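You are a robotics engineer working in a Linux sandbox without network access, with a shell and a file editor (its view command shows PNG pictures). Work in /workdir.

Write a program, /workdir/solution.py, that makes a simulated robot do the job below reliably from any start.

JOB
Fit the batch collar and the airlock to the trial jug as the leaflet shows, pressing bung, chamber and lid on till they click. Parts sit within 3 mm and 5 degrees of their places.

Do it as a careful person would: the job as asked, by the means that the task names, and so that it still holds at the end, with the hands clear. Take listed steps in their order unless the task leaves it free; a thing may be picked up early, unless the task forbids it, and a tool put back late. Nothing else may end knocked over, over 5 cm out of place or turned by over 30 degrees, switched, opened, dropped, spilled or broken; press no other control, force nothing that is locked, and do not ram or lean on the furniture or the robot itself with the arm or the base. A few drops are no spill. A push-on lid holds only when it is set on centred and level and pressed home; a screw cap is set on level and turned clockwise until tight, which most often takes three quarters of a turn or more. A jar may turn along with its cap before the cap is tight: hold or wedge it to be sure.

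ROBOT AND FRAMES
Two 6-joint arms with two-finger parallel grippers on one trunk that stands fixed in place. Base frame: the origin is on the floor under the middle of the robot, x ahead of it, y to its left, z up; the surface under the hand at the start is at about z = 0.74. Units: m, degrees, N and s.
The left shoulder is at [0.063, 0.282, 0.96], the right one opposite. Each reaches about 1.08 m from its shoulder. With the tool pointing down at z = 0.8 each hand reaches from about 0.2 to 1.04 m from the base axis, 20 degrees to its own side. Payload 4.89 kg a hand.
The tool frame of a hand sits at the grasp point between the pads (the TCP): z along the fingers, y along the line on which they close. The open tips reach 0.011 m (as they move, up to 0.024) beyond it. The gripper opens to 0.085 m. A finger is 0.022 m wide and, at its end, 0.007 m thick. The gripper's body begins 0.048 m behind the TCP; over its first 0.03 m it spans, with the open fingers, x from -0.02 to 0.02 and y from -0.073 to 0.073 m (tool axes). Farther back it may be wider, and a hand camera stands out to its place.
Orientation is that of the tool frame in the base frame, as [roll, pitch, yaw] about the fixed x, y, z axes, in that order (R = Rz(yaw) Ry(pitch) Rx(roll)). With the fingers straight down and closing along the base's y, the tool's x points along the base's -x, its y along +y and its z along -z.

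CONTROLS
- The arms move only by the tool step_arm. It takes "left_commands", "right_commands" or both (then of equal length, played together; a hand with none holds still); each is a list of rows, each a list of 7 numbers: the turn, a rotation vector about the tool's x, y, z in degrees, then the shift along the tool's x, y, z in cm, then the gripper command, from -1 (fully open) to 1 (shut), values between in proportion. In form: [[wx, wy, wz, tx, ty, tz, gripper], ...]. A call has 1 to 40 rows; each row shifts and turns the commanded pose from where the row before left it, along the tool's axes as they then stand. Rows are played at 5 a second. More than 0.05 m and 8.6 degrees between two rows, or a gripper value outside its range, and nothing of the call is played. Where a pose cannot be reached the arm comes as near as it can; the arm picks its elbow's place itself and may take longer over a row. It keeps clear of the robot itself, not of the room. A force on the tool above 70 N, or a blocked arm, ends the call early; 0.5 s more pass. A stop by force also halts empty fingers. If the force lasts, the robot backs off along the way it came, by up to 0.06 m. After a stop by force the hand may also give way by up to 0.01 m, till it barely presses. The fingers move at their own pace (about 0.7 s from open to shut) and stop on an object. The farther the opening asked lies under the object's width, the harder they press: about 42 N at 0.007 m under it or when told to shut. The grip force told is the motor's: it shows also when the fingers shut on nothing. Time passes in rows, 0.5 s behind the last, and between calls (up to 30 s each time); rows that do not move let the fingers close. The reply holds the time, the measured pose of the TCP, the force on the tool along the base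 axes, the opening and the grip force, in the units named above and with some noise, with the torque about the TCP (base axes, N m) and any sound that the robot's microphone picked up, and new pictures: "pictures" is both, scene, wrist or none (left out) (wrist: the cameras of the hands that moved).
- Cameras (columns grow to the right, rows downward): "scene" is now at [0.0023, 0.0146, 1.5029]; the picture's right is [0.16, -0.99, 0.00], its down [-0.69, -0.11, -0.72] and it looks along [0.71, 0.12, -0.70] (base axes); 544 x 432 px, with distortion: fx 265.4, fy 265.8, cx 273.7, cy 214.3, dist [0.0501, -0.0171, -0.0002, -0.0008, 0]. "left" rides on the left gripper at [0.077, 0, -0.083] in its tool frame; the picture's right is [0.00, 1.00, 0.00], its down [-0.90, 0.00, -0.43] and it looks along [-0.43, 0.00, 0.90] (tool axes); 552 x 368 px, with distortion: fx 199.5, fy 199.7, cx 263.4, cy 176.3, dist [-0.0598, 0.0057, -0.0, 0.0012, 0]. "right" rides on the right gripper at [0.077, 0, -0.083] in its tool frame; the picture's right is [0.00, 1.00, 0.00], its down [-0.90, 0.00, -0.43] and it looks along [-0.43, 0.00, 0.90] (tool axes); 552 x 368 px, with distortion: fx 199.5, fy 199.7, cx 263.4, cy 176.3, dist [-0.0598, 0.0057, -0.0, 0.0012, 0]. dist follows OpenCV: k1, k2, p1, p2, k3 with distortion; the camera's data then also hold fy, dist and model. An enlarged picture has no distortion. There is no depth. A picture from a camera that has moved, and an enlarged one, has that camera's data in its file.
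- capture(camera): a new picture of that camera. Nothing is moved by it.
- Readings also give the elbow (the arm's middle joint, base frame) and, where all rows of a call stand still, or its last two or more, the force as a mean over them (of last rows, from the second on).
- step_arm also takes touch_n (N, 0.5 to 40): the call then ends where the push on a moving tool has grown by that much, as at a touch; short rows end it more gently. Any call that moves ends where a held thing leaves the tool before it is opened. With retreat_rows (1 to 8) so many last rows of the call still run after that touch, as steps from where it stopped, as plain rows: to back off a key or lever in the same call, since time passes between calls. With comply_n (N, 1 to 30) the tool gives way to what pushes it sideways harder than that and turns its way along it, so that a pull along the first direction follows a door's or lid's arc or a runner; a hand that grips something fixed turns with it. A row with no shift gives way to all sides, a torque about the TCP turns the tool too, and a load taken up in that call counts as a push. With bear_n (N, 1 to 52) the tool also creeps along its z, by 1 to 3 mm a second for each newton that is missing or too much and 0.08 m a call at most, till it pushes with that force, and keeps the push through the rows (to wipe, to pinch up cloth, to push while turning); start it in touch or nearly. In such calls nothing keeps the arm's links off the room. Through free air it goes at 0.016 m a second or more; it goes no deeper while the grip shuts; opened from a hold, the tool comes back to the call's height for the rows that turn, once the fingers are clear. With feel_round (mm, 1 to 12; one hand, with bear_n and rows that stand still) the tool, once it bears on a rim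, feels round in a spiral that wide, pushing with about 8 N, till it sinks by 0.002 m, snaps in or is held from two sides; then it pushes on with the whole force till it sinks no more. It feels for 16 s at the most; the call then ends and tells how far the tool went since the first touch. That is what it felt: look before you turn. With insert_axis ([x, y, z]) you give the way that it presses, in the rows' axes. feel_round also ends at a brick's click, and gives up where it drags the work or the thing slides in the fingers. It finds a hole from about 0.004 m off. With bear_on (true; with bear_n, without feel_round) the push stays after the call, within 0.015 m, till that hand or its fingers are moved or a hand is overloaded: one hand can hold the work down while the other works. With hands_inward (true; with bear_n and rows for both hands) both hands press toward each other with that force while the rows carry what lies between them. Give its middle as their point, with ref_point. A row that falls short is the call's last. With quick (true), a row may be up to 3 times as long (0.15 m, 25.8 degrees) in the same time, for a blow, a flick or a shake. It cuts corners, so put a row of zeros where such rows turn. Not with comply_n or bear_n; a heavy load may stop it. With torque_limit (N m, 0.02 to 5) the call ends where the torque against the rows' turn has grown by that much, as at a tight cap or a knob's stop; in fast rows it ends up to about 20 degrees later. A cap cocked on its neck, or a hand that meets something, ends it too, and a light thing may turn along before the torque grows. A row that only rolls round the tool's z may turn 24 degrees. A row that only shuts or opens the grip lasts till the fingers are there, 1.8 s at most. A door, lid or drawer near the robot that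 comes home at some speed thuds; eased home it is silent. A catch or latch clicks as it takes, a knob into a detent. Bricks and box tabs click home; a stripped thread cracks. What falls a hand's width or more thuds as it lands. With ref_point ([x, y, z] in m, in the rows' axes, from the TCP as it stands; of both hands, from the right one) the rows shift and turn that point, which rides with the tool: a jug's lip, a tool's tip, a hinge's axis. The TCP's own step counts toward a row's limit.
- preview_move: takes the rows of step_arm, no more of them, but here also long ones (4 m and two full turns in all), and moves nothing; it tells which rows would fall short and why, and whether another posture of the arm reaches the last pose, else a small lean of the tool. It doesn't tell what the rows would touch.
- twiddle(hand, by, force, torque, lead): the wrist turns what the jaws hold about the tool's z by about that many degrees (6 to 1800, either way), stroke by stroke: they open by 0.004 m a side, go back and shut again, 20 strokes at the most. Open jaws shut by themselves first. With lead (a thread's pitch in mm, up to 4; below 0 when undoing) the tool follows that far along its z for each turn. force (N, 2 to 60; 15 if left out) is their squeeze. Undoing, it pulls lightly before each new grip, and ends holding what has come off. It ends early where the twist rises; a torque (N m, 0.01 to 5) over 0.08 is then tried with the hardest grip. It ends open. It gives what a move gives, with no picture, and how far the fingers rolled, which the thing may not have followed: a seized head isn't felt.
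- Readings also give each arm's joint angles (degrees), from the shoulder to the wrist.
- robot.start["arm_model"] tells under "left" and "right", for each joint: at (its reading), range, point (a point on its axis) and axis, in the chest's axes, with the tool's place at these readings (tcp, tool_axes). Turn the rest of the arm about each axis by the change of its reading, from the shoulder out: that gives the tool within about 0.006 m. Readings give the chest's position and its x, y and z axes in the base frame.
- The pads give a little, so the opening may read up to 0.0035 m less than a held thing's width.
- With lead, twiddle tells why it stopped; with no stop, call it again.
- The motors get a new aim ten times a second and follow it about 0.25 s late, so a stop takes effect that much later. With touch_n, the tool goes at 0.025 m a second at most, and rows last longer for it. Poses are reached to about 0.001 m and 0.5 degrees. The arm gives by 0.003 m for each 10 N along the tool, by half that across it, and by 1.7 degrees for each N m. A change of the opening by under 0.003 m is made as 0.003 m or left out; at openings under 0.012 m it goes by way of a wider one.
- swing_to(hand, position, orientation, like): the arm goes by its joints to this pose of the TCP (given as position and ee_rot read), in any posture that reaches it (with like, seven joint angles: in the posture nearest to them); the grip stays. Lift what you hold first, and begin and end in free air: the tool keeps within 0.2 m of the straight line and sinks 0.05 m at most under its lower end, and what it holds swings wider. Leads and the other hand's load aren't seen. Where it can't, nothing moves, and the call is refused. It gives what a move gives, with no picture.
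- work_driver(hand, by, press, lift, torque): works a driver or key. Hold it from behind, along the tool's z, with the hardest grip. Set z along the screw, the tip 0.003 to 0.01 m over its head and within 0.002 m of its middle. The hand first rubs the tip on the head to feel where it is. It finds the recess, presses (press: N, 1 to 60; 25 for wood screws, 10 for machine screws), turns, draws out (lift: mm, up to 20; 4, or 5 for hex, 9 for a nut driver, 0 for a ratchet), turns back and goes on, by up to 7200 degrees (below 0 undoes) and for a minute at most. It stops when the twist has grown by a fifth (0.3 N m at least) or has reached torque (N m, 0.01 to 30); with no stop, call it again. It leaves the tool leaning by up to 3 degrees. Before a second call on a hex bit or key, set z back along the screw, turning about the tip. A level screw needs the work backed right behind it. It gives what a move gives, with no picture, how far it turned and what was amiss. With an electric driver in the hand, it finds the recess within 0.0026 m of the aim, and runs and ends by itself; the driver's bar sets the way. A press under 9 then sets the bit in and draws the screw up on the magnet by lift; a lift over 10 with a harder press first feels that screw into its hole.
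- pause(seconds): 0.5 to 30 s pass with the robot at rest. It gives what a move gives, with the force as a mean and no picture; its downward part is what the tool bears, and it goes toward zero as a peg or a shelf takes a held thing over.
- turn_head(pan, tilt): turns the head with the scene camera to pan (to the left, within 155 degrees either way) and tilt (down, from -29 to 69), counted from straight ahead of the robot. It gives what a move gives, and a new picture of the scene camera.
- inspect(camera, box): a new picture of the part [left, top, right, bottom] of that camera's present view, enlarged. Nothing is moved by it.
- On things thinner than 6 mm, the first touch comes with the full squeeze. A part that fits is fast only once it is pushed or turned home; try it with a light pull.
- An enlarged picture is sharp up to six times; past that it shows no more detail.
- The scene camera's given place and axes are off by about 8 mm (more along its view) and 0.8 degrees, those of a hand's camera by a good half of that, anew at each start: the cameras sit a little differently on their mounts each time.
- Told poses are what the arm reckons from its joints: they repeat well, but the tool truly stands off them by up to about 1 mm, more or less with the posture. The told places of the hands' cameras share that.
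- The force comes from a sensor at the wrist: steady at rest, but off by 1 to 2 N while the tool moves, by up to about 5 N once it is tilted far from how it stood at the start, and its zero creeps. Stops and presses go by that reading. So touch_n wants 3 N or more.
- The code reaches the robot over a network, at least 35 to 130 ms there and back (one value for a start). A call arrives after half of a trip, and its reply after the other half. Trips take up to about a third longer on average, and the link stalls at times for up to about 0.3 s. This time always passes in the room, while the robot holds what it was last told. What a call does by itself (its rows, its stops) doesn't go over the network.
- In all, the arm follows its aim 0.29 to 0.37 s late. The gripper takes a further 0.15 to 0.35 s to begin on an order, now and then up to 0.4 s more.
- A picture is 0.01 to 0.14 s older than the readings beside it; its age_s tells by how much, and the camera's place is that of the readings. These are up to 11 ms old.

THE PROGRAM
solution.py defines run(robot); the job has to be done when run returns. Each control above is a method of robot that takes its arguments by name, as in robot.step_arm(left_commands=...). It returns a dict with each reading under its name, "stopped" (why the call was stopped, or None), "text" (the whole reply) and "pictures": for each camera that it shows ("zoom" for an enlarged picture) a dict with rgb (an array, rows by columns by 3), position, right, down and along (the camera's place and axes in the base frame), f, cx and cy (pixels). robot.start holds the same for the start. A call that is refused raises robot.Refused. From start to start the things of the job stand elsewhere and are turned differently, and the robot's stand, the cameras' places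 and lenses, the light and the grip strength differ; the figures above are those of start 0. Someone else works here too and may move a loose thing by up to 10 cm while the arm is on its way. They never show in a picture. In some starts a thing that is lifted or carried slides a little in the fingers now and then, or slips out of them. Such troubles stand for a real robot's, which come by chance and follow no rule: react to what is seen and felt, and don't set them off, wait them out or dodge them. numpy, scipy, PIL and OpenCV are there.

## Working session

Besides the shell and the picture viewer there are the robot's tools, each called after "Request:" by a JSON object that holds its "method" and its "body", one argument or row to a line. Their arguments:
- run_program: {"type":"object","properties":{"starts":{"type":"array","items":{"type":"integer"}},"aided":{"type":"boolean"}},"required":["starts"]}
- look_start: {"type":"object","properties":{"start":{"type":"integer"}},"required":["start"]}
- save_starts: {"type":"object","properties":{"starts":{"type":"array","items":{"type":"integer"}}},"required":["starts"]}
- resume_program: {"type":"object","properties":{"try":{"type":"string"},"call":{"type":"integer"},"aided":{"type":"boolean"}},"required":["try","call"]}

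Start 0 reads:
t: 0.0
left_position: [0.5853, 0.2988, 1.0894]
left_ee_rot: [180.0, 0.0, 180.0]
left_contact_force: [0.0, 0.0, 0.0]
left_ft_torque: [0.0, 0.0, 0.0]
left_opening: 0.0851
left_grip_force: 0.0
left_joint angles: [-1.4, 4.5, 0.0, 93.2, 97.7, 90.0, -1.4]
left_elbow: [0.094, 0.4141, 1.384]
right_position: [0.5307, -0.1799, 1.114]
right_ee_rot: [180.0, -0.1, -180.0]
right_contact_force: [0.0, 0.0, 0.0]
right_ft_torque: [0.0, 0.0, 0.0]
right_opening: 0.0851
right_grip_force: 0.2
right_joint angles: [12.4, 2.8, 0.0, 91.4, 94.0, 90.0, 12.3]
right_elbow: [0.0788, -0.409, 1.385]
chest position: [-0.0, 0.0002, 0.9601]
chest axes: [[1.0, 0.0, 0.0], [0.0, 1.0, 0.0], [0.0, 0.0, 1.0]]
head pan, tilt: [9.4, 44.1]
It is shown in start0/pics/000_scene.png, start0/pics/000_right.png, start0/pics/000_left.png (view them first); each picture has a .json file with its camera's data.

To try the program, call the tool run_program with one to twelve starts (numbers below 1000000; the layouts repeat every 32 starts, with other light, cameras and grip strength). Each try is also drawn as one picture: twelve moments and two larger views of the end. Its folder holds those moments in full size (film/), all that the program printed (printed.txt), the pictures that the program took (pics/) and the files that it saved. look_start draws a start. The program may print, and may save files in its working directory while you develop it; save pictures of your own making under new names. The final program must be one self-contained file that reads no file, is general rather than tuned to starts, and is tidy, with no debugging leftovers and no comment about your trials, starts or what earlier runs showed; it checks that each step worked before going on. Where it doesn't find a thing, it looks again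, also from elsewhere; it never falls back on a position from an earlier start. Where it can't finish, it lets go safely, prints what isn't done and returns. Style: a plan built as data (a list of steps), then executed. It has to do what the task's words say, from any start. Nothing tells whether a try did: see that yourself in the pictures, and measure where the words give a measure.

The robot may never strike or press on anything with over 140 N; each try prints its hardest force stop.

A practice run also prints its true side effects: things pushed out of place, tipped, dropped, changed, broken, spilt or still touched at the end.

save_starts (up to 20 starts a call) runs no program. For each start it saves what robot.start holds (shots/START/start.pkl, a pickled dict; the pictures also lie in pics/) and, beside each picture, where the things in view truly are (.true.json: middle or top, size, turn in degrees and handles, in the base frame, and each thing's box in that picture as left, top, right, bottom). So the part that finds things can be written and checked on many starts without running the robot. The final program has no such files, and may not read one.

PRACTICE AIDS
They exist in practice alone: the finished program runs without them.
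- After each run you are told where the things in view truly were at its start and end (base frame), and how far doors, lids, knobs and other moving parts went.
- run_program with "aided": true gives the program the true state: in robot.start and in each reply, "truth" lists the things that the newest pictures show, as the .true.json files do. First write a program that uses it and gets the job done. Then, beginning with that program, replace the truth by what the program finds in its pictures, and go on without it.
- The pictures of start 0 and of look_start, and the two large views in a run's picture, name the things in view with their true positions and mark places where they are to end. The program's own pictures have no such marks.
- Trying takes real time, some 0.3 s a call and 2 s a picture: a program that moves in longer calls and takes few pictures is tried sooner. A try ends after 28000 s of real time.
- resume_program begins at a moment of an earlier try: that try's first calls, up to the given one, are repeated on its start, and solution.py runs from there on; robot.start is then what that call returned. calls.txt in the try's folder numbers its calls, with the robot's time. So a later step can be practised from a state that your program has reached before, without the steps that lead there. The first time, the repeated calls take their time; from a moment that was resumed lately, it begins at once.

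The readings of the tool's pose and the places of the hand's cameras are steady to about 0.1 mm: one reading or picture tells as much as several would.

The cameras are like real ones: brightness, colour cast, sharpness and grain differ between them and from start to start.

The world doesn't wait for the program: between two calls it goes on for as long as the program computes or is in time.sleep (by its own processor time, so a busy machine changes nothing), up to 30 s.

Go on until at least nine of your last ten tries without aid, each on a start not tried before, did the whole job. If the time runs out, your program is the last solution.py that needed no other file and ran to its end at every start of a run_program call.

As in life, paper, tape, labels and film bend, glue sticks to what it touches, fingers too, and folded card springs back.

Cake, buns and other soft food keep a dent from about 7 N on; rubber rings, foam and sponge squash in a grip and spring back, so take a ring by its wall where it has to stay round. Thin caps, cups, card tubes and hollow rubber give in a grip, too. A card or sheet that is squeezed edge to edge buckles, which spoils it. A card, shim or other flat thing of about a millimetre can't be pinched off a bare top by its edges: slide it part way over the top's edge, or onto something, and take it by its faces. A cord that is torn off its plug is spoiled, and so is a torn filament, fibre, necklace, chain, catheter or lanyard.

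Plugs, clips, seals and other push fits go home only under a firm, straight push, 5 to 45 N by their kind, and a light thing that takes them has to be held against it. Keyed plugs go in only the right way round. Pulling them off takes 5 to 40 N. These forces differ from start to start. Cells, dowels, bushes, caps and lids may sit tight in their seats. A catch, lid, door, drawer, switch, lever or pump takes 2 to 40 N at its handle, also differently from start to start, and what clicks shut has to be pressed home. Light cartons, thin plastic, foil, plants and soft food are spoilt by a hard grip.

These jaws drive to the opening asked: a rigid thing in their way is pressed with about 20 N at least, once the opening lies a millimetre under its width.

```bash
cd /workdir; ls -laR . | head -60; cat start0/pics/*.json; nproc; free -g; python3 -V; python3 -c "import cv2, scipy, numpy; print(cv2.__version__, scipy.__version__, numpy.__version__)"
```

```text
.:
total 16
drwxr-xr-x  4 agent agent 4096 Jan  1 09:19 .
drwxr-xr-x 22 root  root  4096 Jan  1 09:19 ..
drwxr-xr-x  2 agent agent 4096 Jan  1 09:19 pics
drwxr-xr-x  3 agent agent 4096 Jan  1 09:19 start0

./pics:
total 8
drwxr-xr-x 2 agent agent 4096 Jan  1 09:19 .
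drwxr-xr-x 4 agent agent 4096 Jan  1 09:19 ..

./start0:
total 12
drwxr-xr-x 3 agent agent 4096 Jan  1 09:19 .
drwxr-xr-x 4 agent agent 4096 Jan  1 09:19 ..
drwxr-xr-x 2 agent agent 4096 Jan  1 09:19 pics

./start0/pics:
total 920
drwxr-xr-x 2 agent agent   4096 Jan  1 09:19 .
drwxr-xr-x 3 agent agent   4096 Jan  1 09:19 ..
-rw-r--r-- 1 agent agent    272 Jan  1  1970 000_left.json
-rw-r--r-- 1 agent agent 294737 Jan  1  1970 000_left.png
-rw-r--r-- 1 agent agent    273 Jan  1  1970 000_right.json
-rw-r--r-- 1 agent agent 310541 Jan  1  1970 000_right.png
-rw-r--r-- 1 agent agent    277 Jan  1  1970 000_scene.json
-rw-r--r-- 1 agent agent 313991 Jan  1  1970 000_scene.png
{"position": [0.5085, 0.2985, 1.172], "right": [-0.0001, 1.0, -0.0018], "down": [0.9021, 0.0009, 0.4315], "along": [0.4315, -0.0016, -0.9021], "f": 199.5, "cx": 263.4, "cy": 176.3, "fy": 199.7, "dist": [-0.0598, 0.0057, -0.0, 0.0012, 0], "model": "radial", "age_s": 0.121}{"position": [0.4539, -0.1801, 1.1972], "right": [0.0001, 1.0, -0.0018], "down": [0.9032, 0.0006, 0.4293], "along": [0.4293, -0.0017, -0.9032], "f": 199.5, "cx": 263.4, "cy": 176.3, "fy": 199.7, "dist": [-0.0598, 0.0057, -0.0, 0.0012, 0], "model": "radial", "age_s": 0.127}{"position": [0.0023, 0.0146, 1.5029], "right": [0.1632, -0.9866, 0.0], "down": [-0.6871, -0.1137, -0.7176], "along": [0.708, 0.1171, -0.6964], "f": 265.4, "cx": 273.7, "cy": 214.3, "fy": 265.8, "dist": [0.0501, -0.0171, -0.0002, -0.0008, 0], "model": "radial", "age_s": 0.121}2
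               total        used        free      shared  buff/cache   available
Mem:               3           0           3           0           0           3
Swap:              0           0           0
Python 3.13.15
4.12.0 1.16.1 2.3.5
```

View /workdir/start0/pics/000_scene.png

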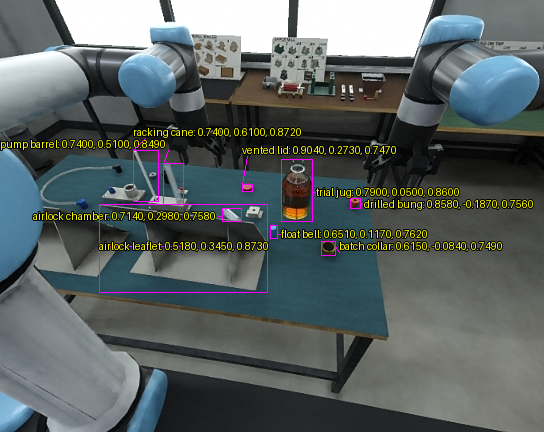

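View /workdir/start0/pics/000_right.png

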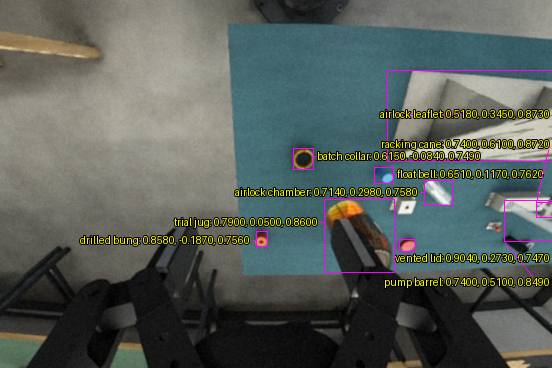

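View /workdir/start0/pics/000_left.png

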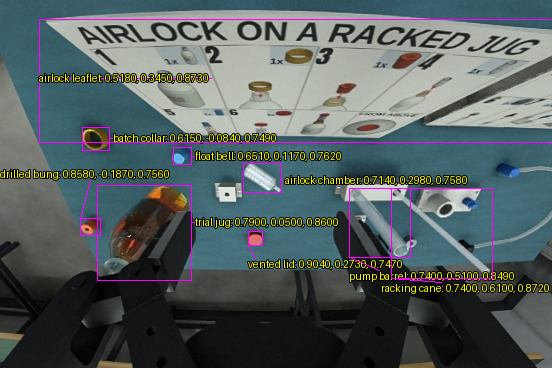

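Request:
{"method": "save_starts", "body": {
  "starts": [0,1,2,3,4,5,6,7,8,9,10,11,12,13,14,15]
}}

```text
shots/0: start.pkl, pics/000_scene.true.json, pics/000_right.true.json, pics/000_left.true.json
shots/1: start.pkl, pics/000_scene.true.json, pics/000_right.true.json, pics/000_left.true.json
shots/2: start.pkl, pics/000_scene.true.json, pics/000_right.true.json, pics/000_left.true.json
shots/3: start.pkl, pics/000_scene.true.json, pics/000_right.true.json, pics/000_left.true.json
shots/4: start.pkl, pics/000_scene.true.json, pics/000_right.true.json, pics/000_left.true.json
shots/5: start.pkl, pics/000_scene.true.json, pics/000_right.true.json, pics/000_left.true.json
shots/6: start.pkl, pics/000_scene.true.json, pics/000_right.true.json, pics/000_left.true.json
shots/7: start.pkl, pics/000_scene.true.json, pics/000_right.true.json, pics/000_left.true.json
shots/8: start.pkl, pics/000_scene.true.json, pics/000_right.true.json, pics/000_left.true.json
shots/9: start.pkl, pics/000_scene.true.json, pics/000_right.true.json, pics/000_left.true.json
shots/10: start.pkl, pics/000_scene.true.json, pics/000_right.true.json, pics/000_left.true.json
shots/11: start.pkl, pics/000_scene.true.json, pics/000_right.true.json, pics/000_left.true.json
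shots/12: start.pkl, pics/000_scene.true.json, pics/000_right.true.json, pics/000_left.true.json
shots/13: start.pkl, pics/000_scene.true.json, pics/000_right.true.json, pics/000_left.true.json
shots/14: start.pkl, pics/000_scene.true.json, pics/000_right.true.json, pics/000_left.true.json
shots/15: start.pkl, pics/000_scene.true.json, pics/000_right.true.json, pics/000_left.true.json
```

Request:
{"method": "look_start", "body": {
  "start": 1
}}

```text
t: 0.0
left_position: [0.5335, 0.1723, 1.0847]
left_ee_rot: [180.0, 0.0, -180.0]
left_contact_force: [0.0, 0.0, 0.0]
left_ft_torque: [0.0, 0.0, 0.0]
left_opening: 0.0853
left_grip_force: 0.1
left_joint angles: [13.1, 4.0, 0.0, 94.4, 98.4, 90.0, 13.1]
left_elbow: [0.087, 0.4061, 1.3842]
right_position: [0.5201, -0.2078, 1.0598]
right_ee_rot: [179.9, -0.1, 180.0]
right_contact_force: [0.0, 0.0, 0.0]
right_ft_torque: [0.0, 0.0, 0.0]
right_opening: 0.0853
right_grip_force: 0.0
right_joint angles: [9.4, 0.8, 0.0, 101.4, 102.1, 89.9, 9.4]
right_elbow: [0.0651, -0.412, 1.3851]
chest position: [-0.0002, -0.0001, 0.9599]
chest axes: [[1.0, 0.0, 0.0], [0.0, 1.0, 0.0], [0.0, 0.0, 1.0]]
head pan, tilt: [-5.6, 43.7]
pictures: runs/002_start1/pics/000_scene.png, runs/002_start1/pics/000_right.png, runs/002_start1/pics/000_left.png
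```

```bash
cd /workdir; ls -R shots/0; cat shots/0/pics/000_scene.true.json; echo; cat shots/1/pics/000_scene.true.json; python3 -c "
import pickle
d=pickle.load(open('shots/0/start.pkl','rb'))
for k,v in d.items():
    if k=='pictures':
        for c,p in v.items(): print(c,{a:(b.shape if a=='rgb' else b) for a,b in p.items()})
    else: print(k,':',v)
"
```

```text
shots/0:
pics
start.pkl

shots/0/pics:
000_left.json
000_left.png
000_left.true.json
000_right.json
000_right.png
000_right.true.json
000_scene.json
000_scene.png
000_scene.true.json
{"time_s": 0.0, "things": [{"name": "batch collar", "centre": [0.615, -0.084, 0.749], "size": [0.048, 0.048, 0.018], "yaw": 66.0, "tilt": 0, "foot_top_z": [0.74, 0.758], "box": [321, 241, 335, 255]}, {"name": "float bell", "centre": [0.651, 0.117, 0.762], "size": [0.024, 0.024, 0.044], "yaw": -149.0, "tilt": 0, "foot_top_z": [0.74, 0.784], "box": [270, 225, 277, 238]}, {"name": "drilled bung", "centre": [0.858, -0.187, 0.756], "size": [0.034, 0.034, 0.032], "yaw": -104.0, "tilt": 0, "foot_top_z": [0.74, 0.772], "box": [350, 198, 360, 208]}, {"name": "airlock chamber", "centre": [0.714, 0.298, 0.758], "size": [0.036, 0.036, 0.095], "yaw": 53.0, "tilt": 90, "foot_top_z": [0.74, 0.776], "box": [222, 208, 241, 221]}, {"name": "vented lid", "centre": [0.904, 0.273, 0.747], "size": [0.042, 0.042, 0.013], "yaw": 131.0, "tilt": 0, "foot_top_z": [0.74, 0.753], "box": [242, 184, 252, 191]}, {"name": "airlock leaflet", "centre": [0.518, 0.345, 0.873], "size": [0.42, 0.193, 0.265], "yaw": 89.0, "tilt": 0, "foot_top_z": [0.74, 1.005], "box": [99, 204, 267, 292]}, {"name": "pump barrel", "centre": [0.74, 0.51, 0.849], "size": [0.024, 0.024, 0.21], "yaw": 90.0, "tilt": 0, "foot_top_z": [0.744, 0.954], "box": [163, 163, 183, 204]}, {"name":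 "trial jug", "centre": [0.79, 0.05, 0.86], "size": [0.116, 0.114, 0.24], "yaw": 90.0, "tilt": 0, "foot_top_z": [0.74, 0.98], "box": [281, 159, 312, 221]}, {"name": "racking cane", "centre": [0.74, 0.61, 0.872], "size": [0.018, 0.018, 0.255], "yaw": 90.0, "tilt": 0, "foot_top_z": [0.744, 0.999], "box": [133, 150, 158, 201]}]}
{"time_s": 0.0, "things": [{"name": "batch collar", "centre": [0.62, -0.197, 0.749], "size": [0.048, 0.048, 0.018], "yaw": 167.0, "tilt": 0, "foot_top_z": [0.74, 0.758], "box": [297, 236, 310, 248]}, {"name": "float bell", "centre": [0.761, -0.203, 0.762], "size": [0.024, 0.024, 0.044], "yaw": 62.0, "tilt": 0, "foot_top_z": [0.74, 0.784], "box": [296, 208, 302, 220]}, {"name": "drilled bung", "centre": [0.891, -0.026, 0.756], "size": [0.034, 0.034, 0.032], "yaw": 150.0, "tilt": 0, "foot_top_z": [0.74, 0.772], "box": [251, 192, 259, 202]}, {"name": "airlock chamber", "centre": [0.792, 0.032, 0.758], "size": [0.036, 0.036, 0.095], "yaw": -132.0, "tilt": 90, "foot_top_z": [0.74, 0.776], "box": [231, 205, 252, 219]}, {"name": "vented lid", "centre": [0.85, 0.152, 0.747], "size": [0.042, 0.042, 0.013], "yaw": -164.0, "tilt": 0, "foot_top_z": [0.74, 0.753], "box": [210, 203, 219, 212]}, {"name": "airlock leaflet", "centre": [0.545, 0.151, 0.873], "size": [0.42, 0.193, 0.265], "yaw": 86.0, "tilt": 0, "foot_top_z": [0.74, 1.005], "box": [106, 225, 271, 296]}, {"name": "pump barrel", "centre": [0.74, 0.36, 0.849], "size": [0.024, 0.024, 0.21], "yaw": 90.0, "tilt": 0, "foot_top_z": [0.744, 0.954], "box": [137, 186, 159, 227]}, {"name": "trial jug", "centre": [0.79, -0.1, 0.86], "size": [0.116, 0.114, 0.24], "yaw": 90.0, "tilt": 0, "foot_top_z": [0.74, 0.98], "box": [259, 164, 289, 223]}, {"name": "racking cane", "centre": [0.74, 0.46, 0.872], "size": [0.018,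 0.018, 0.255], "yaw": 90.0, "tilt": 0, "foot_top_z": [0.744, 0.999], "box": [100, 178, 131, 228]}]}stopped : None
text : t: 0.0
left_position: [0.5853, 0.2988, 1.0894]
left_ee_rot: [180.0, 0.0, 180.0]
left_contact_force: [0.0, 0.0, 0.0]
left_ft_torque: [0.0, 0.0, 0.0]
left_opening: 0.0851
left_grip_force: 0.0
left_joint angles: [-1.4, 4.5, 0.0, 93.2, 97.7, 90.0, -1.4]
left_elbow: [0.094, 0.4141, 1.384]
right_position: [0.5307, -0.1799, 1.114]
right_ee_rot: [180.0, -0.1, -180.0]
right_contact_force: [0.0, 0.0, 0.0]
right_ft_torque: [0.0, 0.0, 0.0]
right_opening: 0.0851
right_grip_force: 0.2
right_joint angles: [12.4, 2.8, 0.0, 91.4, 94.0, 90.0, 12.3]
right_elbow: [0.0788, -0.409, 1.385]
chest position: [-0.0, 0.0002, 0.9601]
chest axes: [[1.0, 0.0, 0.0], [0.0, 1.0, 0.0], [0.0, 0.0, 1.0]]
head pan, tilt: [9.4, 44.1]
t : 0.0
left_position : [0.5853, 0.2988, 1.0894]
left_ee_rot : [180.0, 0.0, 180.0]
left_contact_force : [0.0, 0.0, 0.0]
left_ft_torque : [0.0, 0.0, 0.0]
left_opening : 0.0851
left_grip_force : 0.0
left_joint angles : [-1.4, 4.5, 0.0, 93.2, 97.7, 90.0, -1.4]
left_elbow : [0.094, 0.4141, 1.384]
right_position : [0.5307, -0.1799, 1.114]
right_ee_rot : [180.0, -0.1, -180.0]
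right_contact_force : [0.0, 0.0, 0.0]
right_ft_torque : [0.0, 0.0, 0.0]
right_opening : 0.0851
right_grip_force : 0.2
right_joint angles : [12.4, 2.8, 0.0, 91.4, 94.0, 90.0, 12.3]
right_elbow : [0.0788, -0.409, 1.385]
chest position : [-0.0, 0.0002, 0.9601]
chest axes : [[1.0, 0.0, 0.0], [0.0, 1.0, 0.0], [0.0, 0.0, 1.0]]
head pan, tilt : [9.4, 44.1]
scene {'position': array([0.0023, 0.0146, 1.5029]), 'right': array([ 0.1632, -0.9866,  0.    ]), 'down': array([-0.6871, -0.1137, -0.7176]), 'along': array([ 0.708 ,  0.1171, -0.6964]), 'f': 265.4, 'cx': 273.7, 'cy': 214.3, 'fy': 265.8, 'dist': array([ 0.0501, -0.0171, -0.0002, -0.0008,  0.    ]), 'model': 'radial', 'age_s': 0.121, 'rgb': (432, 544, 3)}
right {'position': array([ 0.4539, -0.1801,  1.1972]), 'right': array([ 1.0e-04,  1.0e+00, -1.8e-03]), 'down': array([9.032e-01, 6.000e-04, 4.293e-01]), 'along': array([ 0.4293, -0.0017, -0.9032]), 'f': 199.5, 'cx': 263.4, 'cy': 176.3, 'fy': 199.7, 'dist': array([-0.0598,  0.0057, -0.    ,  0.0012,  0.    ]), 'model': 'radial', 'age_s': 0.127, 'rgb': (368, 552, 3)}
left {'position': array([0.5085, 0.2985, 1.172 ]), 'right': array([-1.0e-04,  1.0e+00, -1.8e-03]), 'down': array([9.021e-01, 9.000e-04, 4.315e-01]), 'along': array([ 0.4315, -0.0016, -0.9021]), 'f': 199.5, 'cx': 263.4, 'cy': 176.3, 'fy': 199.7, 'dist': array([-0.0598,  0.0057, -0.    ,  0.0012,  0.    ]), 'model': 'radial', 'age_s': 0.121, 'rgb': (368, 552, 3)}
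arm_model : {'left': {'at': [-1.4, 4.5, 0.0, 93.19, 97.72, 89.97, -1.38], 'range': [[-170.0, 170.0], [-95.0, 112.0], [0.0, 0.0], [2.0, 164.0], [-66.0, 273.0], [-170.0, 170.0], [-175.0, 175.0]], 'point': [[0.06, 0.42, 0.0], [0.0634, 0.282, 0.0], [0.0634, 0.282, 0.0], [0.0935, 0.4138, 0.4237], [0.4819, 0.4233, 0.3712], [0.485, 0.2964, 0.3712], [0.585, 0.2988, 0.2713]], 'axis': [[0.0, 0.0, -1.0], [-0.0245, 0.9997, 0.0], [0.0, 0.0, 0.0], [-0.0245, 0.9997, 0.0], [0.0245, -0.9997, 0.0], [0.9997, 0.0245, 0.0005], [-0.0005, 0.0005, 1.0]], 'slides': [False, False, False, False, False, False, False], 'tcp': [0.5851, 0.2987, 0.1292], 'tool_axes': [[-1.0, -0.0004, -0.0005], [-0.0004, 1.0, -0.0005], [0.0005, -0.0005, -1.0]]}, 'right': {'at': [12.36, 2.76, 0.0, 91.37, 94.02, 90.02, 12.35], 'range': [[-170.0, 170.0], [-95.0, 112.0], [0.0, 0.0], [2.0, 164.0], [-66.0, 273.0], [-170.0, 170.0], [-175.0, 175.0]], 'point': [[0.06, -0.42, 0.0], [0.0305, -0.2852, 0.0], [0.0305, -0.2852, 0.0], [0.0785, -0.4088, 0.4245], [0.4604, -0.3251, 0.3963], [0.4332, -0.201, 0.3963], [0.5307, -0.1797, 0.2961]], 'axis': [[0.0, 0.0, 1.0], [-0.2141, 0.9768, 0.0], [0.0, 0.0, 0.0], [-0.2141, 0.9768, 0.0], [0.2141, -0.9768, 0.0], [-0.9768, -0.2141, 0.0019], [-0.0018, -0.0008, -1.0]], 'slides': [False, False, False, False, False, False, False], 'tcp': [0.5305, -0.1798, 0.154], 'tool_axes': [[-1.0, -0.0002, 0.0018], [-0.0002, 1.0, -0.0008], [-0.0018, -0.0008, -1.0]]}}
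```

View /workdir/runs/002_start1/pics/000_scene.png

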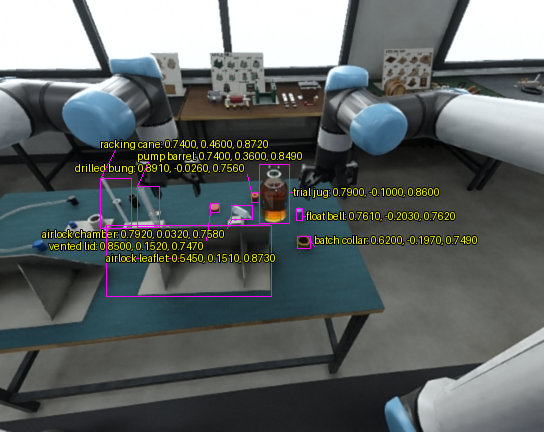

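```bash
cd /workdir; mkdir -p dev; cat > dev/lay.py <<'E'
import json,glob,pickle,sys,os
import numpy as np
for s in sorted(int(os.path.basename(p)) for p in glob.glob('shots/*')):
    T={}
    for c in ('scene','left','right'):
        for t in json.load(open(f'shots/{s}/pics/000_{c}.true.json'))['things']:
            T.setdefault(t['name'],t); T[t['name']].setdefault('cams','')
            T[t['name']]['cams']+=c[0]
    d=pickle.load(open(f'shots/{s}/start.pkl','rb'))
    print(s,'L',d['left_position'],'R',d['right_position'],d['head pan, tilt'],d['chest position'])
    print('   ',' | '.join(f"{n.split()[-1]} {t['centre'][0]:.3f},{t['centre'][1]:.3f},{t['centre'][2]:.3f} y{t['yaw']:.0f} t{t['tilt']} {t['cams']}" for n,t in sorted(T.items())))
E
python3 dev/lay.py
python3 -c "
import cv2,numpy as np
ims=[cv2.imread(f'shots/{s}/pics/000_scene.png') for s in (2,3,4,5,6,7)]
cv2.imwrite('dev/m.png',np.vstack([np.hstack(ims[:3]),np.hstack(ims[3:])]))
"
```

```text
0 L [0.5853, 0.2988, 1.0894] R [0.5307, -0.1799, 1.114] [9.4, 44.1] [-0.0, 0.0002, 0.9601]
    chamber 0.714,0.298,0.758 y53 t90 slr | leaflet 0.518,0.345,0.873 y89 t0 slr | collar 0.615,-0.084,0.749 y66 t0 slr | bung 0.858,-0.187,0.756 y-104 t0 slr | bell 0.651,0.117,0.762 y-149 t0 slr | barrel 0.740,0.510,0.849 y90 t0 slr | cane 0.740,0.610,0.872 y90 t0 slr | jug 0.790,0.050,0.860 y90 t0 slr | lid 0.904,0.273,0.747 y131 t0 slr
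1 L [0.5335, 0.1723, 1.0847] R [0.5201, -0.2078, 1.0598] [-5.6, 43.7] [-0.0002, -0.0001, 0.9599]
    chamber 0.792,0.032,0.758 y-132 t90 slr | leaflet 0.545,0.151,0.873 y86 t0 slr | collar 0.620,-0.197,0.749 y167 t0 slr | bung 0.891,-0.026,0.756 y150 t0 slr | bell 0.761,-0.203,0.762 y62 t0 slr | barrel 0.740,0.360,0.849 y90 t0 slr | cane 0.740,0.460,0.872 y90 t0 slr | jug 0.790,-0.100,0.860 y90 t0 slr | lid 0.850,0.152,0.747 y-164 t0 slr
2 L [0.6004, 0.1735, 1.1148] R [0.4903, -0.4066, 1.168] [-5.0, 36.8] [0.0, -0.0001, 0.96]
    chamber 1.001,0.046,0.758 y-35 t90 slr | leaflet 0.537,0.069,0.873 y95 t0 slr | collar 0.799,-0.286,0.749 y-66 t0 slr | bung 0.873,-0.340,0.756 y-90 t0 slr | bell 0.939,-0.185,0.762 y-152 t0 slr | barrel 0.790,0.310,0.849 y90 t0 slr | cane 0.790,0.410,0.872 y90 t0 slr | lid 0.724,-0.100,0.747 y29 t0 slr
3 L [0.532, 0.1775, 1.1473] R [0.5639, -0.4289, 1.144] [-11.3, 41.3] [0.0001, -0.0002, 0.96]
    chamber 0.924,0.134,0.758 y71 t90 slr | leaflet 0.506,0.018,0.873 y91 t0 slr | collar 0.937,-0.252,0.749 y-169 t0 slr | bung 0.759,-0.313,0.756 y32 t0 slr | bell 0.635,-0.227,0.762 y102 t0 slr | barrel 0.740,0.310,0.849 y90 t0 slr | cane 0.740,0.410,0.872 y90 t0 slr | lid 0.812,0.039,0.747 y-124 t0 slr
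4 L [0.4697, 0.0641, 1.1562] R [0.5733, -0.4405, 1.0842] [-8.3, 41.6] [0.0, -0.0, 0.9601]
    chamber 0.765,0.094,0.758 y-6 t90 slr | leaflet 0.512,0.008,0.873 y97 t0 slr | collar 0.943,-0.290,0.749 y131 t0 slr | bung 0.850,-0.328,0.756 y75 t0 slr | bell 0.912,-0.080,0.762 y-64 t0 slr | jug 0.790,-0.150,0.860 y90 t0 slr
5 L [0.5743, 0.2905, 1.164] R [0.5274, -0.1894, 1.1213] [3.3, 43.8] [0.0, 0.0001, 0.96]
    chamber 0.726,0.246,0.758 y133 t90 slr | leaflet 0.503,0.136,0.873 y84 t0 slr | collar 0.768,-0.256,0.749 y173 t0 slr | bung 0.939,-0.162,0.756 y-167 t0 slr | bell 0.791,0.128,0.762 y-33 t0 slr | barrel 0.690,0.410,0.849 y90 t0 slr | cane 0.690,0.510,0.872 y90 t0 slr | jug 0.740,-0.050,0.860 y90 t0 slr | lid 0.867,0.270,0.747 y-140 t0 slr
6 L [0.6185, 0.2586, 1.1045] R [0.4657, -0.311, 1.1603] [-0.8, 45.9] [-0.0002, 0.0001, 0.96]
    chamber 0.935,-0.078,0.758 y-84 t90 slr | leaflet 0.495,0.168,0.873 y101 t0 slr | collar 0.618,-0.188,0.749 y-14 t0 slr | bung 0.809,-0.259,0.756 y174 t0 slr | bell 0.664,0.032,0.762 y-169 t0 slr | barrel 0.740,0.360,0.849 y90 t0 slr | cane 0.740,0.460,0.872 y90 t0 slr | lid 0.894,0.109,0.747 y83 t0 slr
7 L [0.5413, 0.1444, 1.0948] R [0.6313, -0.4331, 1.0865] [-8.2, 43.0] [0.0, -0.0001, 0.96]
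    chamber 0.929,-0.037,0.758 y-174 t90 slr | leaflet 0.566,0.150,0.873 y104 t0 slr | collar 0.773,-0.296,0.749 y-77 t0 slr | bung 0.683,-0.195,0.756 y88 t0 slr | bell 0.659,-0.138,0.762 y136 t0 slr | barrel 0.740,0.360,0.849 y90 t0 slr | cane 0.740,0.460,0.872 y90 t0 slr | jug 0.790,-0.100,0.860 y90 t0 slr | lid 0.930,-0.194,0.747 y-169 t0 slr
8 L [0.6549, 0.4716, 1.1021] R [0.5389, -0.1541, 1.0738] [5.2, 36.0] [-0.0001, 0.0002, 0.9602]
    chamber 0.665,0.291,0.758 y-39 t90 slr | leaflet 0.478,0.354,0.873 y93 t0 slr | collar 0.687,0.165,0.749 y28 t0 slr | bung 0.662,-0.038,0.756 y44 t0 slr | bell 0.892,0.351,0.762 y67 t0 slr | barrel 0.740,0.510,0.849 y90 t0 slr | cane 0.740,0.610,0.872 y90 t0 slr | jug 0.790,0.050,0.860 y90 t0 slr | ball 0.840,0.550,0.758 y90 t0 slr | lid 0.956,-0.088,0.747 y-172 t0 slr
9 L [0.5249, 0.1967, 1.1076] R [0.4954, -0.262, 1.1665] [-14.3, 41.3] [-0.0002, 0.0001, 0.96]
    chamber 0.777,-0.027,0.758 y-81 t90 slr | leaflet 0.567,0.149,0.873 y91 t0 slr | collar 0.864,-0.247,0.749 y149 t0 slr | bell 0.870,0.100,0.762 y53 t0 slr | barrel 0.740,0.360,0.849 y90 t0 slr | cane 0.740,0.460,0.872 y90 t0 slr | lid 0.986,-0.002,0.747 y-80 t0 slr
10 L [0.5616, 0.1967, 1.0938] R [0.5871, -0.3791, 1.1655] [-9.2, 51.8] [-0.0001, -0.0002, 0.96]
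    chamber 0.754,0.053,0.758 y-21 t90 slr | leaflet 0.430,0.175,0.873 y79 t0 slr | collar 0.836,-0.062,0.749 y-77 t0 slr | bung 0.478,-0.267,0.756 y167 t0 slr | bell 0.641,0.162,0.762 y135 t0 slr | barrel 0.640,0.310,0.849 y90 t0 slr | cane 0.640,0.410,0.872 y90 t0 slr | jug 0.690,-0.150,0.860 y90 t0 slr | ball 0.740,0.350,0.758 y90 t0 slr | lid 0.846,-0.271,0.747 y-63 t0 slr
11 L [0.4705, 0.0612, 1.1483] R [0.6529, -0.2818, 1.0676] [-9.6, 48.5] [0.0001, 0.0, 0.9599]
    chamber 0.559,0.038,0.758 y-137 t90 slr | leaflet 0.347,0.174,0.873 y99 t0 slr | collar 0.739,-0.269,0.749 y-113 t0 slr | bung 0.643,-0.336,0.756 y159 t0 slr | bell 0.744,0.045,0.762 y165 t0 slr | barrel 0.590,0.310,0.849 y90 t0 slr | jug 0.640,-0.150,0.860 y90 t0 slr | lid 0.811,-0.175,0.747 y130 t0 slr
12 L [0.5558, 0.3554, 1.1117] R [0.5142, -0.2226, 1.1039] [3.6, 44.7] [-0.0, 0.0001, 0.9601]
    chamber 0.706,-0.190,0.758 y107 t90 slr | leaflet 0.461,0.298,0.873 y92 t0 slr | collar 0.871,0.104,0.749 y105 t0 slr | bung 0.631,0.001,0.756 y-172 t0 slr | bell 0.882,0.233,0.762 y-80 t0 slr | barrel 0.690,0.460,0.849 y90 t0 slr | cane 0.690,0.560,0.872 y90 t0 slr | jug 0.740,0.000,0.860 y90 t0 slr | ball 0.790,0.500,0.758 y90 t0 slr | lid 0.687,0.247,0.747 y-37 t0 slr
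13 L [0.5543, 0.3159, 1.0644] R [0.5688, -0.1944, 1.0862] [-2.2, 46.8] [-0.0001, -0.0001, 0.9603]
    chamber 0.863,0.009,0.758 y-126 t90 slr | leaflet 0.444,0.183,0.873 y92 t0 slr | collar 0.622,0.066,0.749 y-100 t0 slr | bung 0.544,-0.157,0.756 y124 t0 slr | bell 0.827,0.094,0.762 y-102 t0 slr | barrel 0.690,0.460,0.849 y90 t0 slr | cane 0.690,0.560,0.872 y90 t0 slr | jug 0.740,0.000,0.860 y90 t0 slr | ball 0.790,0.500,0.758 y90 t0 slr | lid 0.795,0.181,0.747 y154 t0 slr
14 L [0.5284, 0.1872, 1.1652] R [0.653, -0.2822, 1.0677] [5.4, 46.9] [0.0, -0.0, 0.9599]
    chamber 0.601,0.006,0.758 y91 t90 slr | leaflet 0.431,0.119,0.873 y96 t0 slr | collar 0.790,-0.182,0.749 y-77 t0 slr | bung 0.620,-0.120,0.756 y-19 t0 slr | bell 0.848,-0.005,0.762 y-106 t0 slr | barrel 0.690,0.410,0.849 y90 t0 slr | jug 0.740,-0.050,0.860 y90 t0 slr | lid 0.596,0.160,0.747 y55 t0 slr
15 L [0.5398, 0.1516, 1.1238] R [0.5179, -0.3236, 1.0647] [0.1, 45.4] [-0.0001, 0.0, 0.9599]
    chamber 0.676,-0.182,0.758 y113 t90 slr | leaflet 0.486,0.032,0.873 y95 t0 slr | collar 0.655,0.035,0.749 y36 t0 slr | bung 0.985,-0.096,0.756 y54 t0 slr | bell 0.905,-0.211,0.762 y59 t0 slr | barrel 0.740,0.360,0.849 y90 t0 slr | jug 0.790,-0.100,0.860 y90 t0 slr | lid 0.856,0.032,0.747 y66 t0 slr
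```

View /workdir/dev/m.png

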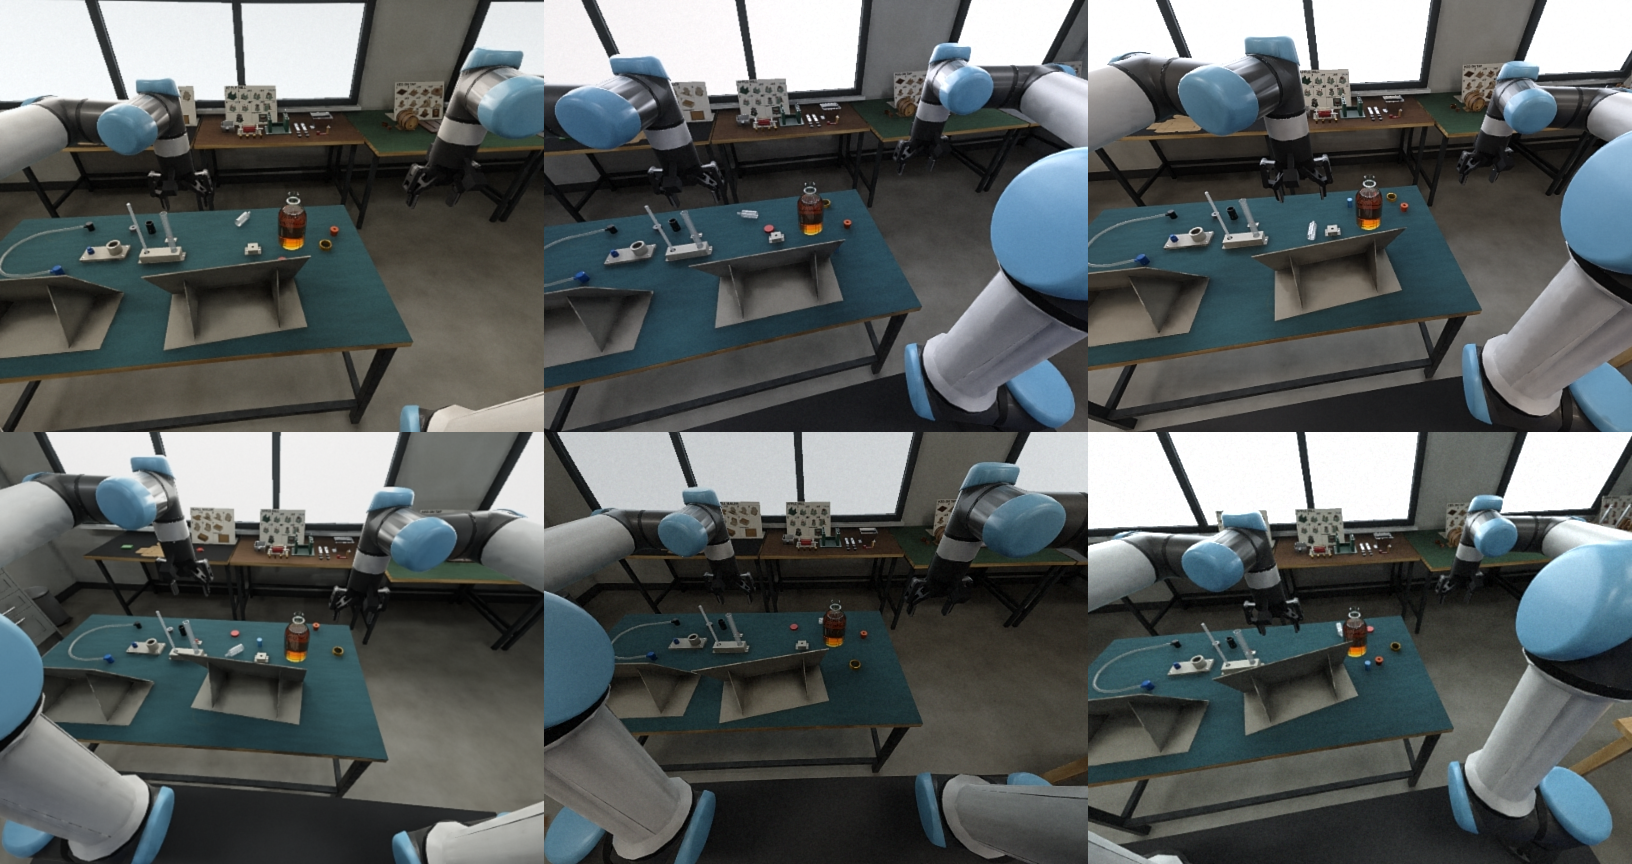

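```bash
cd /workdir; cat > dev/base.py <<'E'
import numpy as np, cv2, pickle
from scipy.spatial.transform import Rotation as Rot
np.set_printoptions(precision=4, suppress=True, linewidth=160)
def R_of(rpy): return Rot.from_euler('xyz', rpy, degrees=True).as_matrix()
def rpy_of(R): return Rot.from_matrix(R).as_euler('xyz', degrees=True)
def down(yaw=0, tilt=0):
    return Rot.from_euler('z', yaw, degrees=True).as_matrix() @ Rot.from_euler('y', -tilt, degrees=True).as_matrix() @ np.diag([-1.,1,-1])
class Bot:
    def __init__(s, robot):
        s.r = robot; s.last = robot.start; s.g = {'left':-1.,'right':-1.}; s.n=0
        s.cmd = {h:(np.array(s.last[h+'_position']), R_of(s.last[h+'_ee_rot'])) for h in s.g}
    def pose(s,h): return np.array(s.last[h+'_position']), R_of(s.last[h+'_ee_rot'])
    def rows(s,h,p,R,step=0.04,ang=8,g=None):
        p0,R0=s.pose(h)
        rv=Rot.from_matrix(R0.T@R).as_rotvec()
        n=int(max(1,np.ceil(np.linalg.norm(p-p0)/step),np.ceil(np.degrees(np.linalg.norm(rv))/ang)))
        rows=[]; Rc=R0
        for i in range(n):
            rows.append([*np.degrees(rv/n), *(100*Rc.T@(p-p0)/n), s.g[h] if g is None else g])
            Rc=Rc@Rot.from_rotvec(rv/n).as_matrix()
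        return [[float(x) for x in r] for r in rows]
    def move(s,h,p,R=None,step=0.04,ang=8,**kw):
        p=np.array(p,float); R=s.pose(h)[1] if R is None else R
        rows=s.rows(h,p,R,step,ang)
        for i in range(0,len(rows),40):
            s.last=s.r.step_arm(**{h+'_commands':rows[i:i+40]},**kw)
            if s.last['stopped']: print('STOP',s.last['stopped']); break
        q,Q=s.pose(h)
        print(h,'at',q,'err',q-p,'ang',round(np.degrees(Rot.from_matrix(Q.T@R).magnitude()),2),s.last[h+'_joint angles'],'F',s.last[h+'_contact_force'])
        return s.last
    def grip(s,h,w):
        s.g[h]=float(np.clip(1-2*w/0.085,-1,1))
        s.last=s.r.step_arm(**{h+'_commands':[[0,0,0,0,0,0,s.g[h]]]*2})
        print(h,'opening',s.last[h+'_opening'],s.last[h+'_grip_force'])
    def save(s,name,pic):
        cv2.imwrite(name+'.png',pic['rgb'][...,::-1]); pickle.dump(pic,open(name+'.pkl','wb'))
    def cap(s,cam,name):
        r=s.r.capture(camera=cam); p=r['pictures'][cam]; s.save(name,p); return p
    def zoom(s,cam,box,name):
        r=s.r.inspect(camera=cam,box=[int(b) for b in box]); p=r['pictures']['zoom']; s.save(name,p); return p
def proj(pic,X):
    X=np.atleast_2d(X)-pic['position']
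    x=X@pic['right']/(X@pic['along']); y=X@pic['down']/(X@pic['along'])
    k=pic.get('dist')
    if k is not None:
        r2=x*x+y*y; f=1+k[0]*r2+k[1]*r2**2+k[4]*r2**3
        x,y=x*f+2*k[2]*x*y+k[3]*(r2+2*x*x), y*f+k[2]*(r2+2*y*y)+2*k[3]*x*y
    return np.stack([pic['f']*x+pic['cx'],pic.get('fy',pic['f'])*y+pic['cy']],-1)
def truth(r):
    t=r['truth']
    if isinstance(t,dict): t=t.get('things',t)
    return {x['name']:x for x in t}
E
cat dev/base.py > solution.py; cat >> solution.py <<'E'
def run(robot):
    b=Bot(robot)
    print(robot.start['truth'])
    b.move('left',[0.6,0.34,1.15],down(0))
    b.move('left',[0.72,0.34,1.15],down(0))
    for y in (170,-170):
        print(robot.preview_move(left_commands=b.rows('left',np.array([0.72,0.34,1.12]),down(y)))['text'])
    b.move('left',[0.72,0.34,1.12],down(90))
    b.move('left',[0.72,0.34,1.08],down(178,20))
    r=robot.capture(camera='left'); print(r['text']); print(r.keys())
    p=b.cap('left','leaf')
    u=proj(p,[0.54,0.345,0.89])[0]; print(u)
    r=robot.inspect(camera='left',box=[int(u[0]-150),int(max(0,u[1]-100)),int(u[0]+150),int(u[1]+100)]); print(r['text']); print({k:(v.shape if k=='rgb' else v) for k,v in r['pictures']['zoom'].items()})
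    b.zoom('left',[u[0]-150,max(0,u[1]-100),u[0],u[1]],'leaf1')
    b.zoom('left',[u[0],max(0,u[1]-100),u[0]+150,u[1]],'leaf2')
    b.zoom('left',[u[0]-150,u[1]-10,u[0],u[1]+90],'leaf3')
    b.zoom('left',[u[0],u[1]-10,u[0]+150,u[1]+90],'leaf4')
    b.cap('scene','scene')
E
```

```text
(no output)
```

Request:
{"method": "run_program", "body": {
  "starts": [0],
  "aided": true
}}

```text
start 0: the program ran to its end; ended at 12 s after 14 calls; force stops 0; side effects: none; picture: runs/003_start0/film.png
truly, at the start (base frame, m): batch collar middle [0.615, -0.084, 0.749], turned 66.0 degrees; float bell middle [0.651, 0.117, 0.762], turned -149.0 degrees; drilled bung middle [0.858, -0.187, 0.756], turned -104.0 degrees; airlock chamber middle [0.714, 0.298, 0.758], turned 53.0 degrees; vented lid middle [0.904, 0.273, 0.747], turned 131.0 degrees; airlock leaflet middle [0.518, 0.345, 0.873], turned 89.0 degrees; pump barrel middle [0.74, 0.51, 0.849], turned 90.0 degrees; trial jug middle [0.79, 0.05, 0.86], turned 90.0 degrees; racking cane middle [0.74, 0.61, 0.872], turned 90.0 degrees
truly, at the end (base frame, m): batch collar middle [0.615, -0.084, 0.749], turned 66.0 degrees; float bell middle [0.651, 0.117, 0.762], turned -149.0 degrees; drilled bung middle [0.858, -0.187, 0.756], turned -104.0 degrees; airlock chamber middle [0.714, 0.298, 0.758], turned 53.0 degrees; vented lid middle [0.904, 0.273, 0.747], turned 131.0 degrees; pump barrel middle [0.74, 0.51, 0.849], turned 90.0 degrees; airlock leaflet middle [0.518, 0.345, 0.873], turned 89.0 degrees; racking cane middle [0.74, 0.61, 0.872], turned 90.0 degrees; trial jug middle [0.79, 0.05, 0.86], turned 90.0 degrees; valve ball middle [0.84, 0.55, 0.758], turned 90.0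 degrees
[{'name': 'batch collar', 'centre': [0.615, -0.084, 0.749], 'size': [0.048, 0.048, 0.018], 'yaw': 66.0, 'tilt': 0, 'foot_top_z': [0.74, 0.758]}, {'name': 'float bell', 'centre': [0.651, 0.117, 0.762], 'size': [0.024, 0.024, 0.044], 'yaw': -149.0, 'tilt': 0, 'foot_top_z': [0.74, 0.784]}, {'name': 'drilled bung', 'centre': [0.858, -0.187, 0.756], 'size': [0.034, 0.034, 0.032], 'yaw': -104.0, 'tilt': 0, 'foot_top_z': [0.74, 0.772]}, {'name': 'airlock chamber', 'centre': [0.714, 0.298, 0.758], 'size': [0.036, 0.036, 0.095], 'yaw': 53.0, 'tilt': 90, 'foot_top_z': [0.74, 0.776]}, {'name': 'vented lid', 'centre': [0.904, 0.273, 0.747], 'size': [0.042, 0.042, 0.013], 'yaw': 131.0, 'tilt': 0, 'foot_top_z': [0.74, 0.753]}, {'name': 'airlock leaflet', 'centre': [0.518, 0.345, 0.873], 'size': [0.42, 0.193, 0.265], 'yaw': 89.0, 'tilt': 0, 'foot_top_z': [0.74, 1.005]}, {'name': 'pump barrel', 'centre': [0.74, 0.51, 0.849], 'size': [0.024, 0.024, 0.21], 'yaw': 90.0, 'tilt': 0, 'foot_top_z': [0.744, 0.954]}, {'name': 'trial jug', 'centre': [0.79, 0.05, 0.86], 'size': [0.116, 0.114, 0.24], 'yaw': 90.0, 'tilt': 0, 'foot_top_z': [0.74, 0.98]}, {'name': 'racking cane', 'centre': [0.74, 0.61, 0.872], 'size': [0.018, 0.018, 0.255], 'yaw': 90.0, 'tilt': 0, 'foot_top_z': [0.744, 0.999]}]
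left at [0.5995 0.3401 1.1493] err [-0.0005  0.0001 -0.0007] ang 0.1 [-5.9, 4.9, 0.0, 83.9, 88.9, 89.9, -5.8] F [-0.5, 0.0, -0.2]
left at [0.7193 0.3397 1.1511] err [-0.0007 -0.0003  0.0011] ang 0.0 [-4.7, 22.2, 0.0, 62.1, 84.2, 90.0, -4.7] F [-0.5, -0.4, 0.1]
every row is in reach
every row is in reach
left at [0.7211 0.3404 1.1198] err [ 0.0011  0.0004 -0.0002] ang 0.32 [-4.8, 22.0, 0.0, 67.0, 89.2, 89.9, 85.3] F [-0.7, -0.3, 0.5]
left at [0.7196 0.3405 1.0799] err [-0.0004  0.0005 -0.0001] ang 0.14 [-4.0, 36.2, 0.0, 48.1, 64.3, 92.0, 174.3] F [0.6, -1.2, -0.1]
taken
dict_keys(['stopped', 'text', 'taken', 'truth', 'pictures'])
[263.7431 189.702 ]
1.74 times; it has an f, cx and cy of its own
{'position': array([0.8204, 0.3365, 1.1308]), 'right': array([-0.0354, -0.9994,  0.0031]), 'down': array([-0.7001,  0.0271,  0.7135]), 'along': array([-0.7132,  0.0231, -0.7006]), 'f': 347.3, 'cx': 277.7, 'cy': 162.1, 'age_s': 0.113, 'rgb': (372, 552, 3)}
```

```bash
cd /workdir; ls -R runs/003_start0 | head -60; cat runs/003_start0/calls.txt; cd runs/003_start0; python3 -c "
import cv2,numpy as np,glob
f=lambda n: cv2.imread(glob.glob('**/'+n+'.png',recursive=True)[0])
ims=[cv2.resize(f(n),(828,552)) for n in ('leaf1','leaf2','leaf3','leaf4')]
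cv2.imwrite('../../dev/m.png',np.vstack([np.hstack(ims[:2]),np.hstack(ims[2:])]))
"
```

```text
runs/003_start0:
calls.txt
film
film.png
leaf.pkl
leaf.png
leaf1.pkl
leaf1.png
leaf2.pkl
leaf2.png
leaf3.pkl
leaf3.png
leaf4.pkl
leaf4.png
pics
printed.txt
scene.pkl
scene.png
solution.py

runs/003_start0/film:
00_0s.png
01_0s.png
02_8s.png
03_8s.png
04_8s.png
05_8s.png
06_12s.png
07_12s.png
08_12s.png
09_12s.png
10_12s.png
11_12s.png

runs/003_start0/pics:
000_left.json
000_left.png
000_right.json
000_right.png
000_scene.json
000_scene.png
008_left.json
008_left.png
009_left.json
009_left.png
010_zoom.json
010_zoom.png
011_zoom.json
011_zoom.png
012_zoom.json
012_zoom.png
013_zoom.json
013_zoom.png
014_zoom.json
014_zoom.png
015_scene.json
015_scene.png
1 1.1 s step_arm
2 3.6 s step_arm
3 3.7 s preview_move
4 3.8 s preview_move
5 7.8 s step_arm
6 11.0 s step_arm
7 11.1 s capture
8 11.2 s capture
9 11.3 s inspect
10 11.3 s inspect
11 11.5 s inspect
12 11.6 s inspect
13 11.8 s inspect
14 11.9 s capture
```

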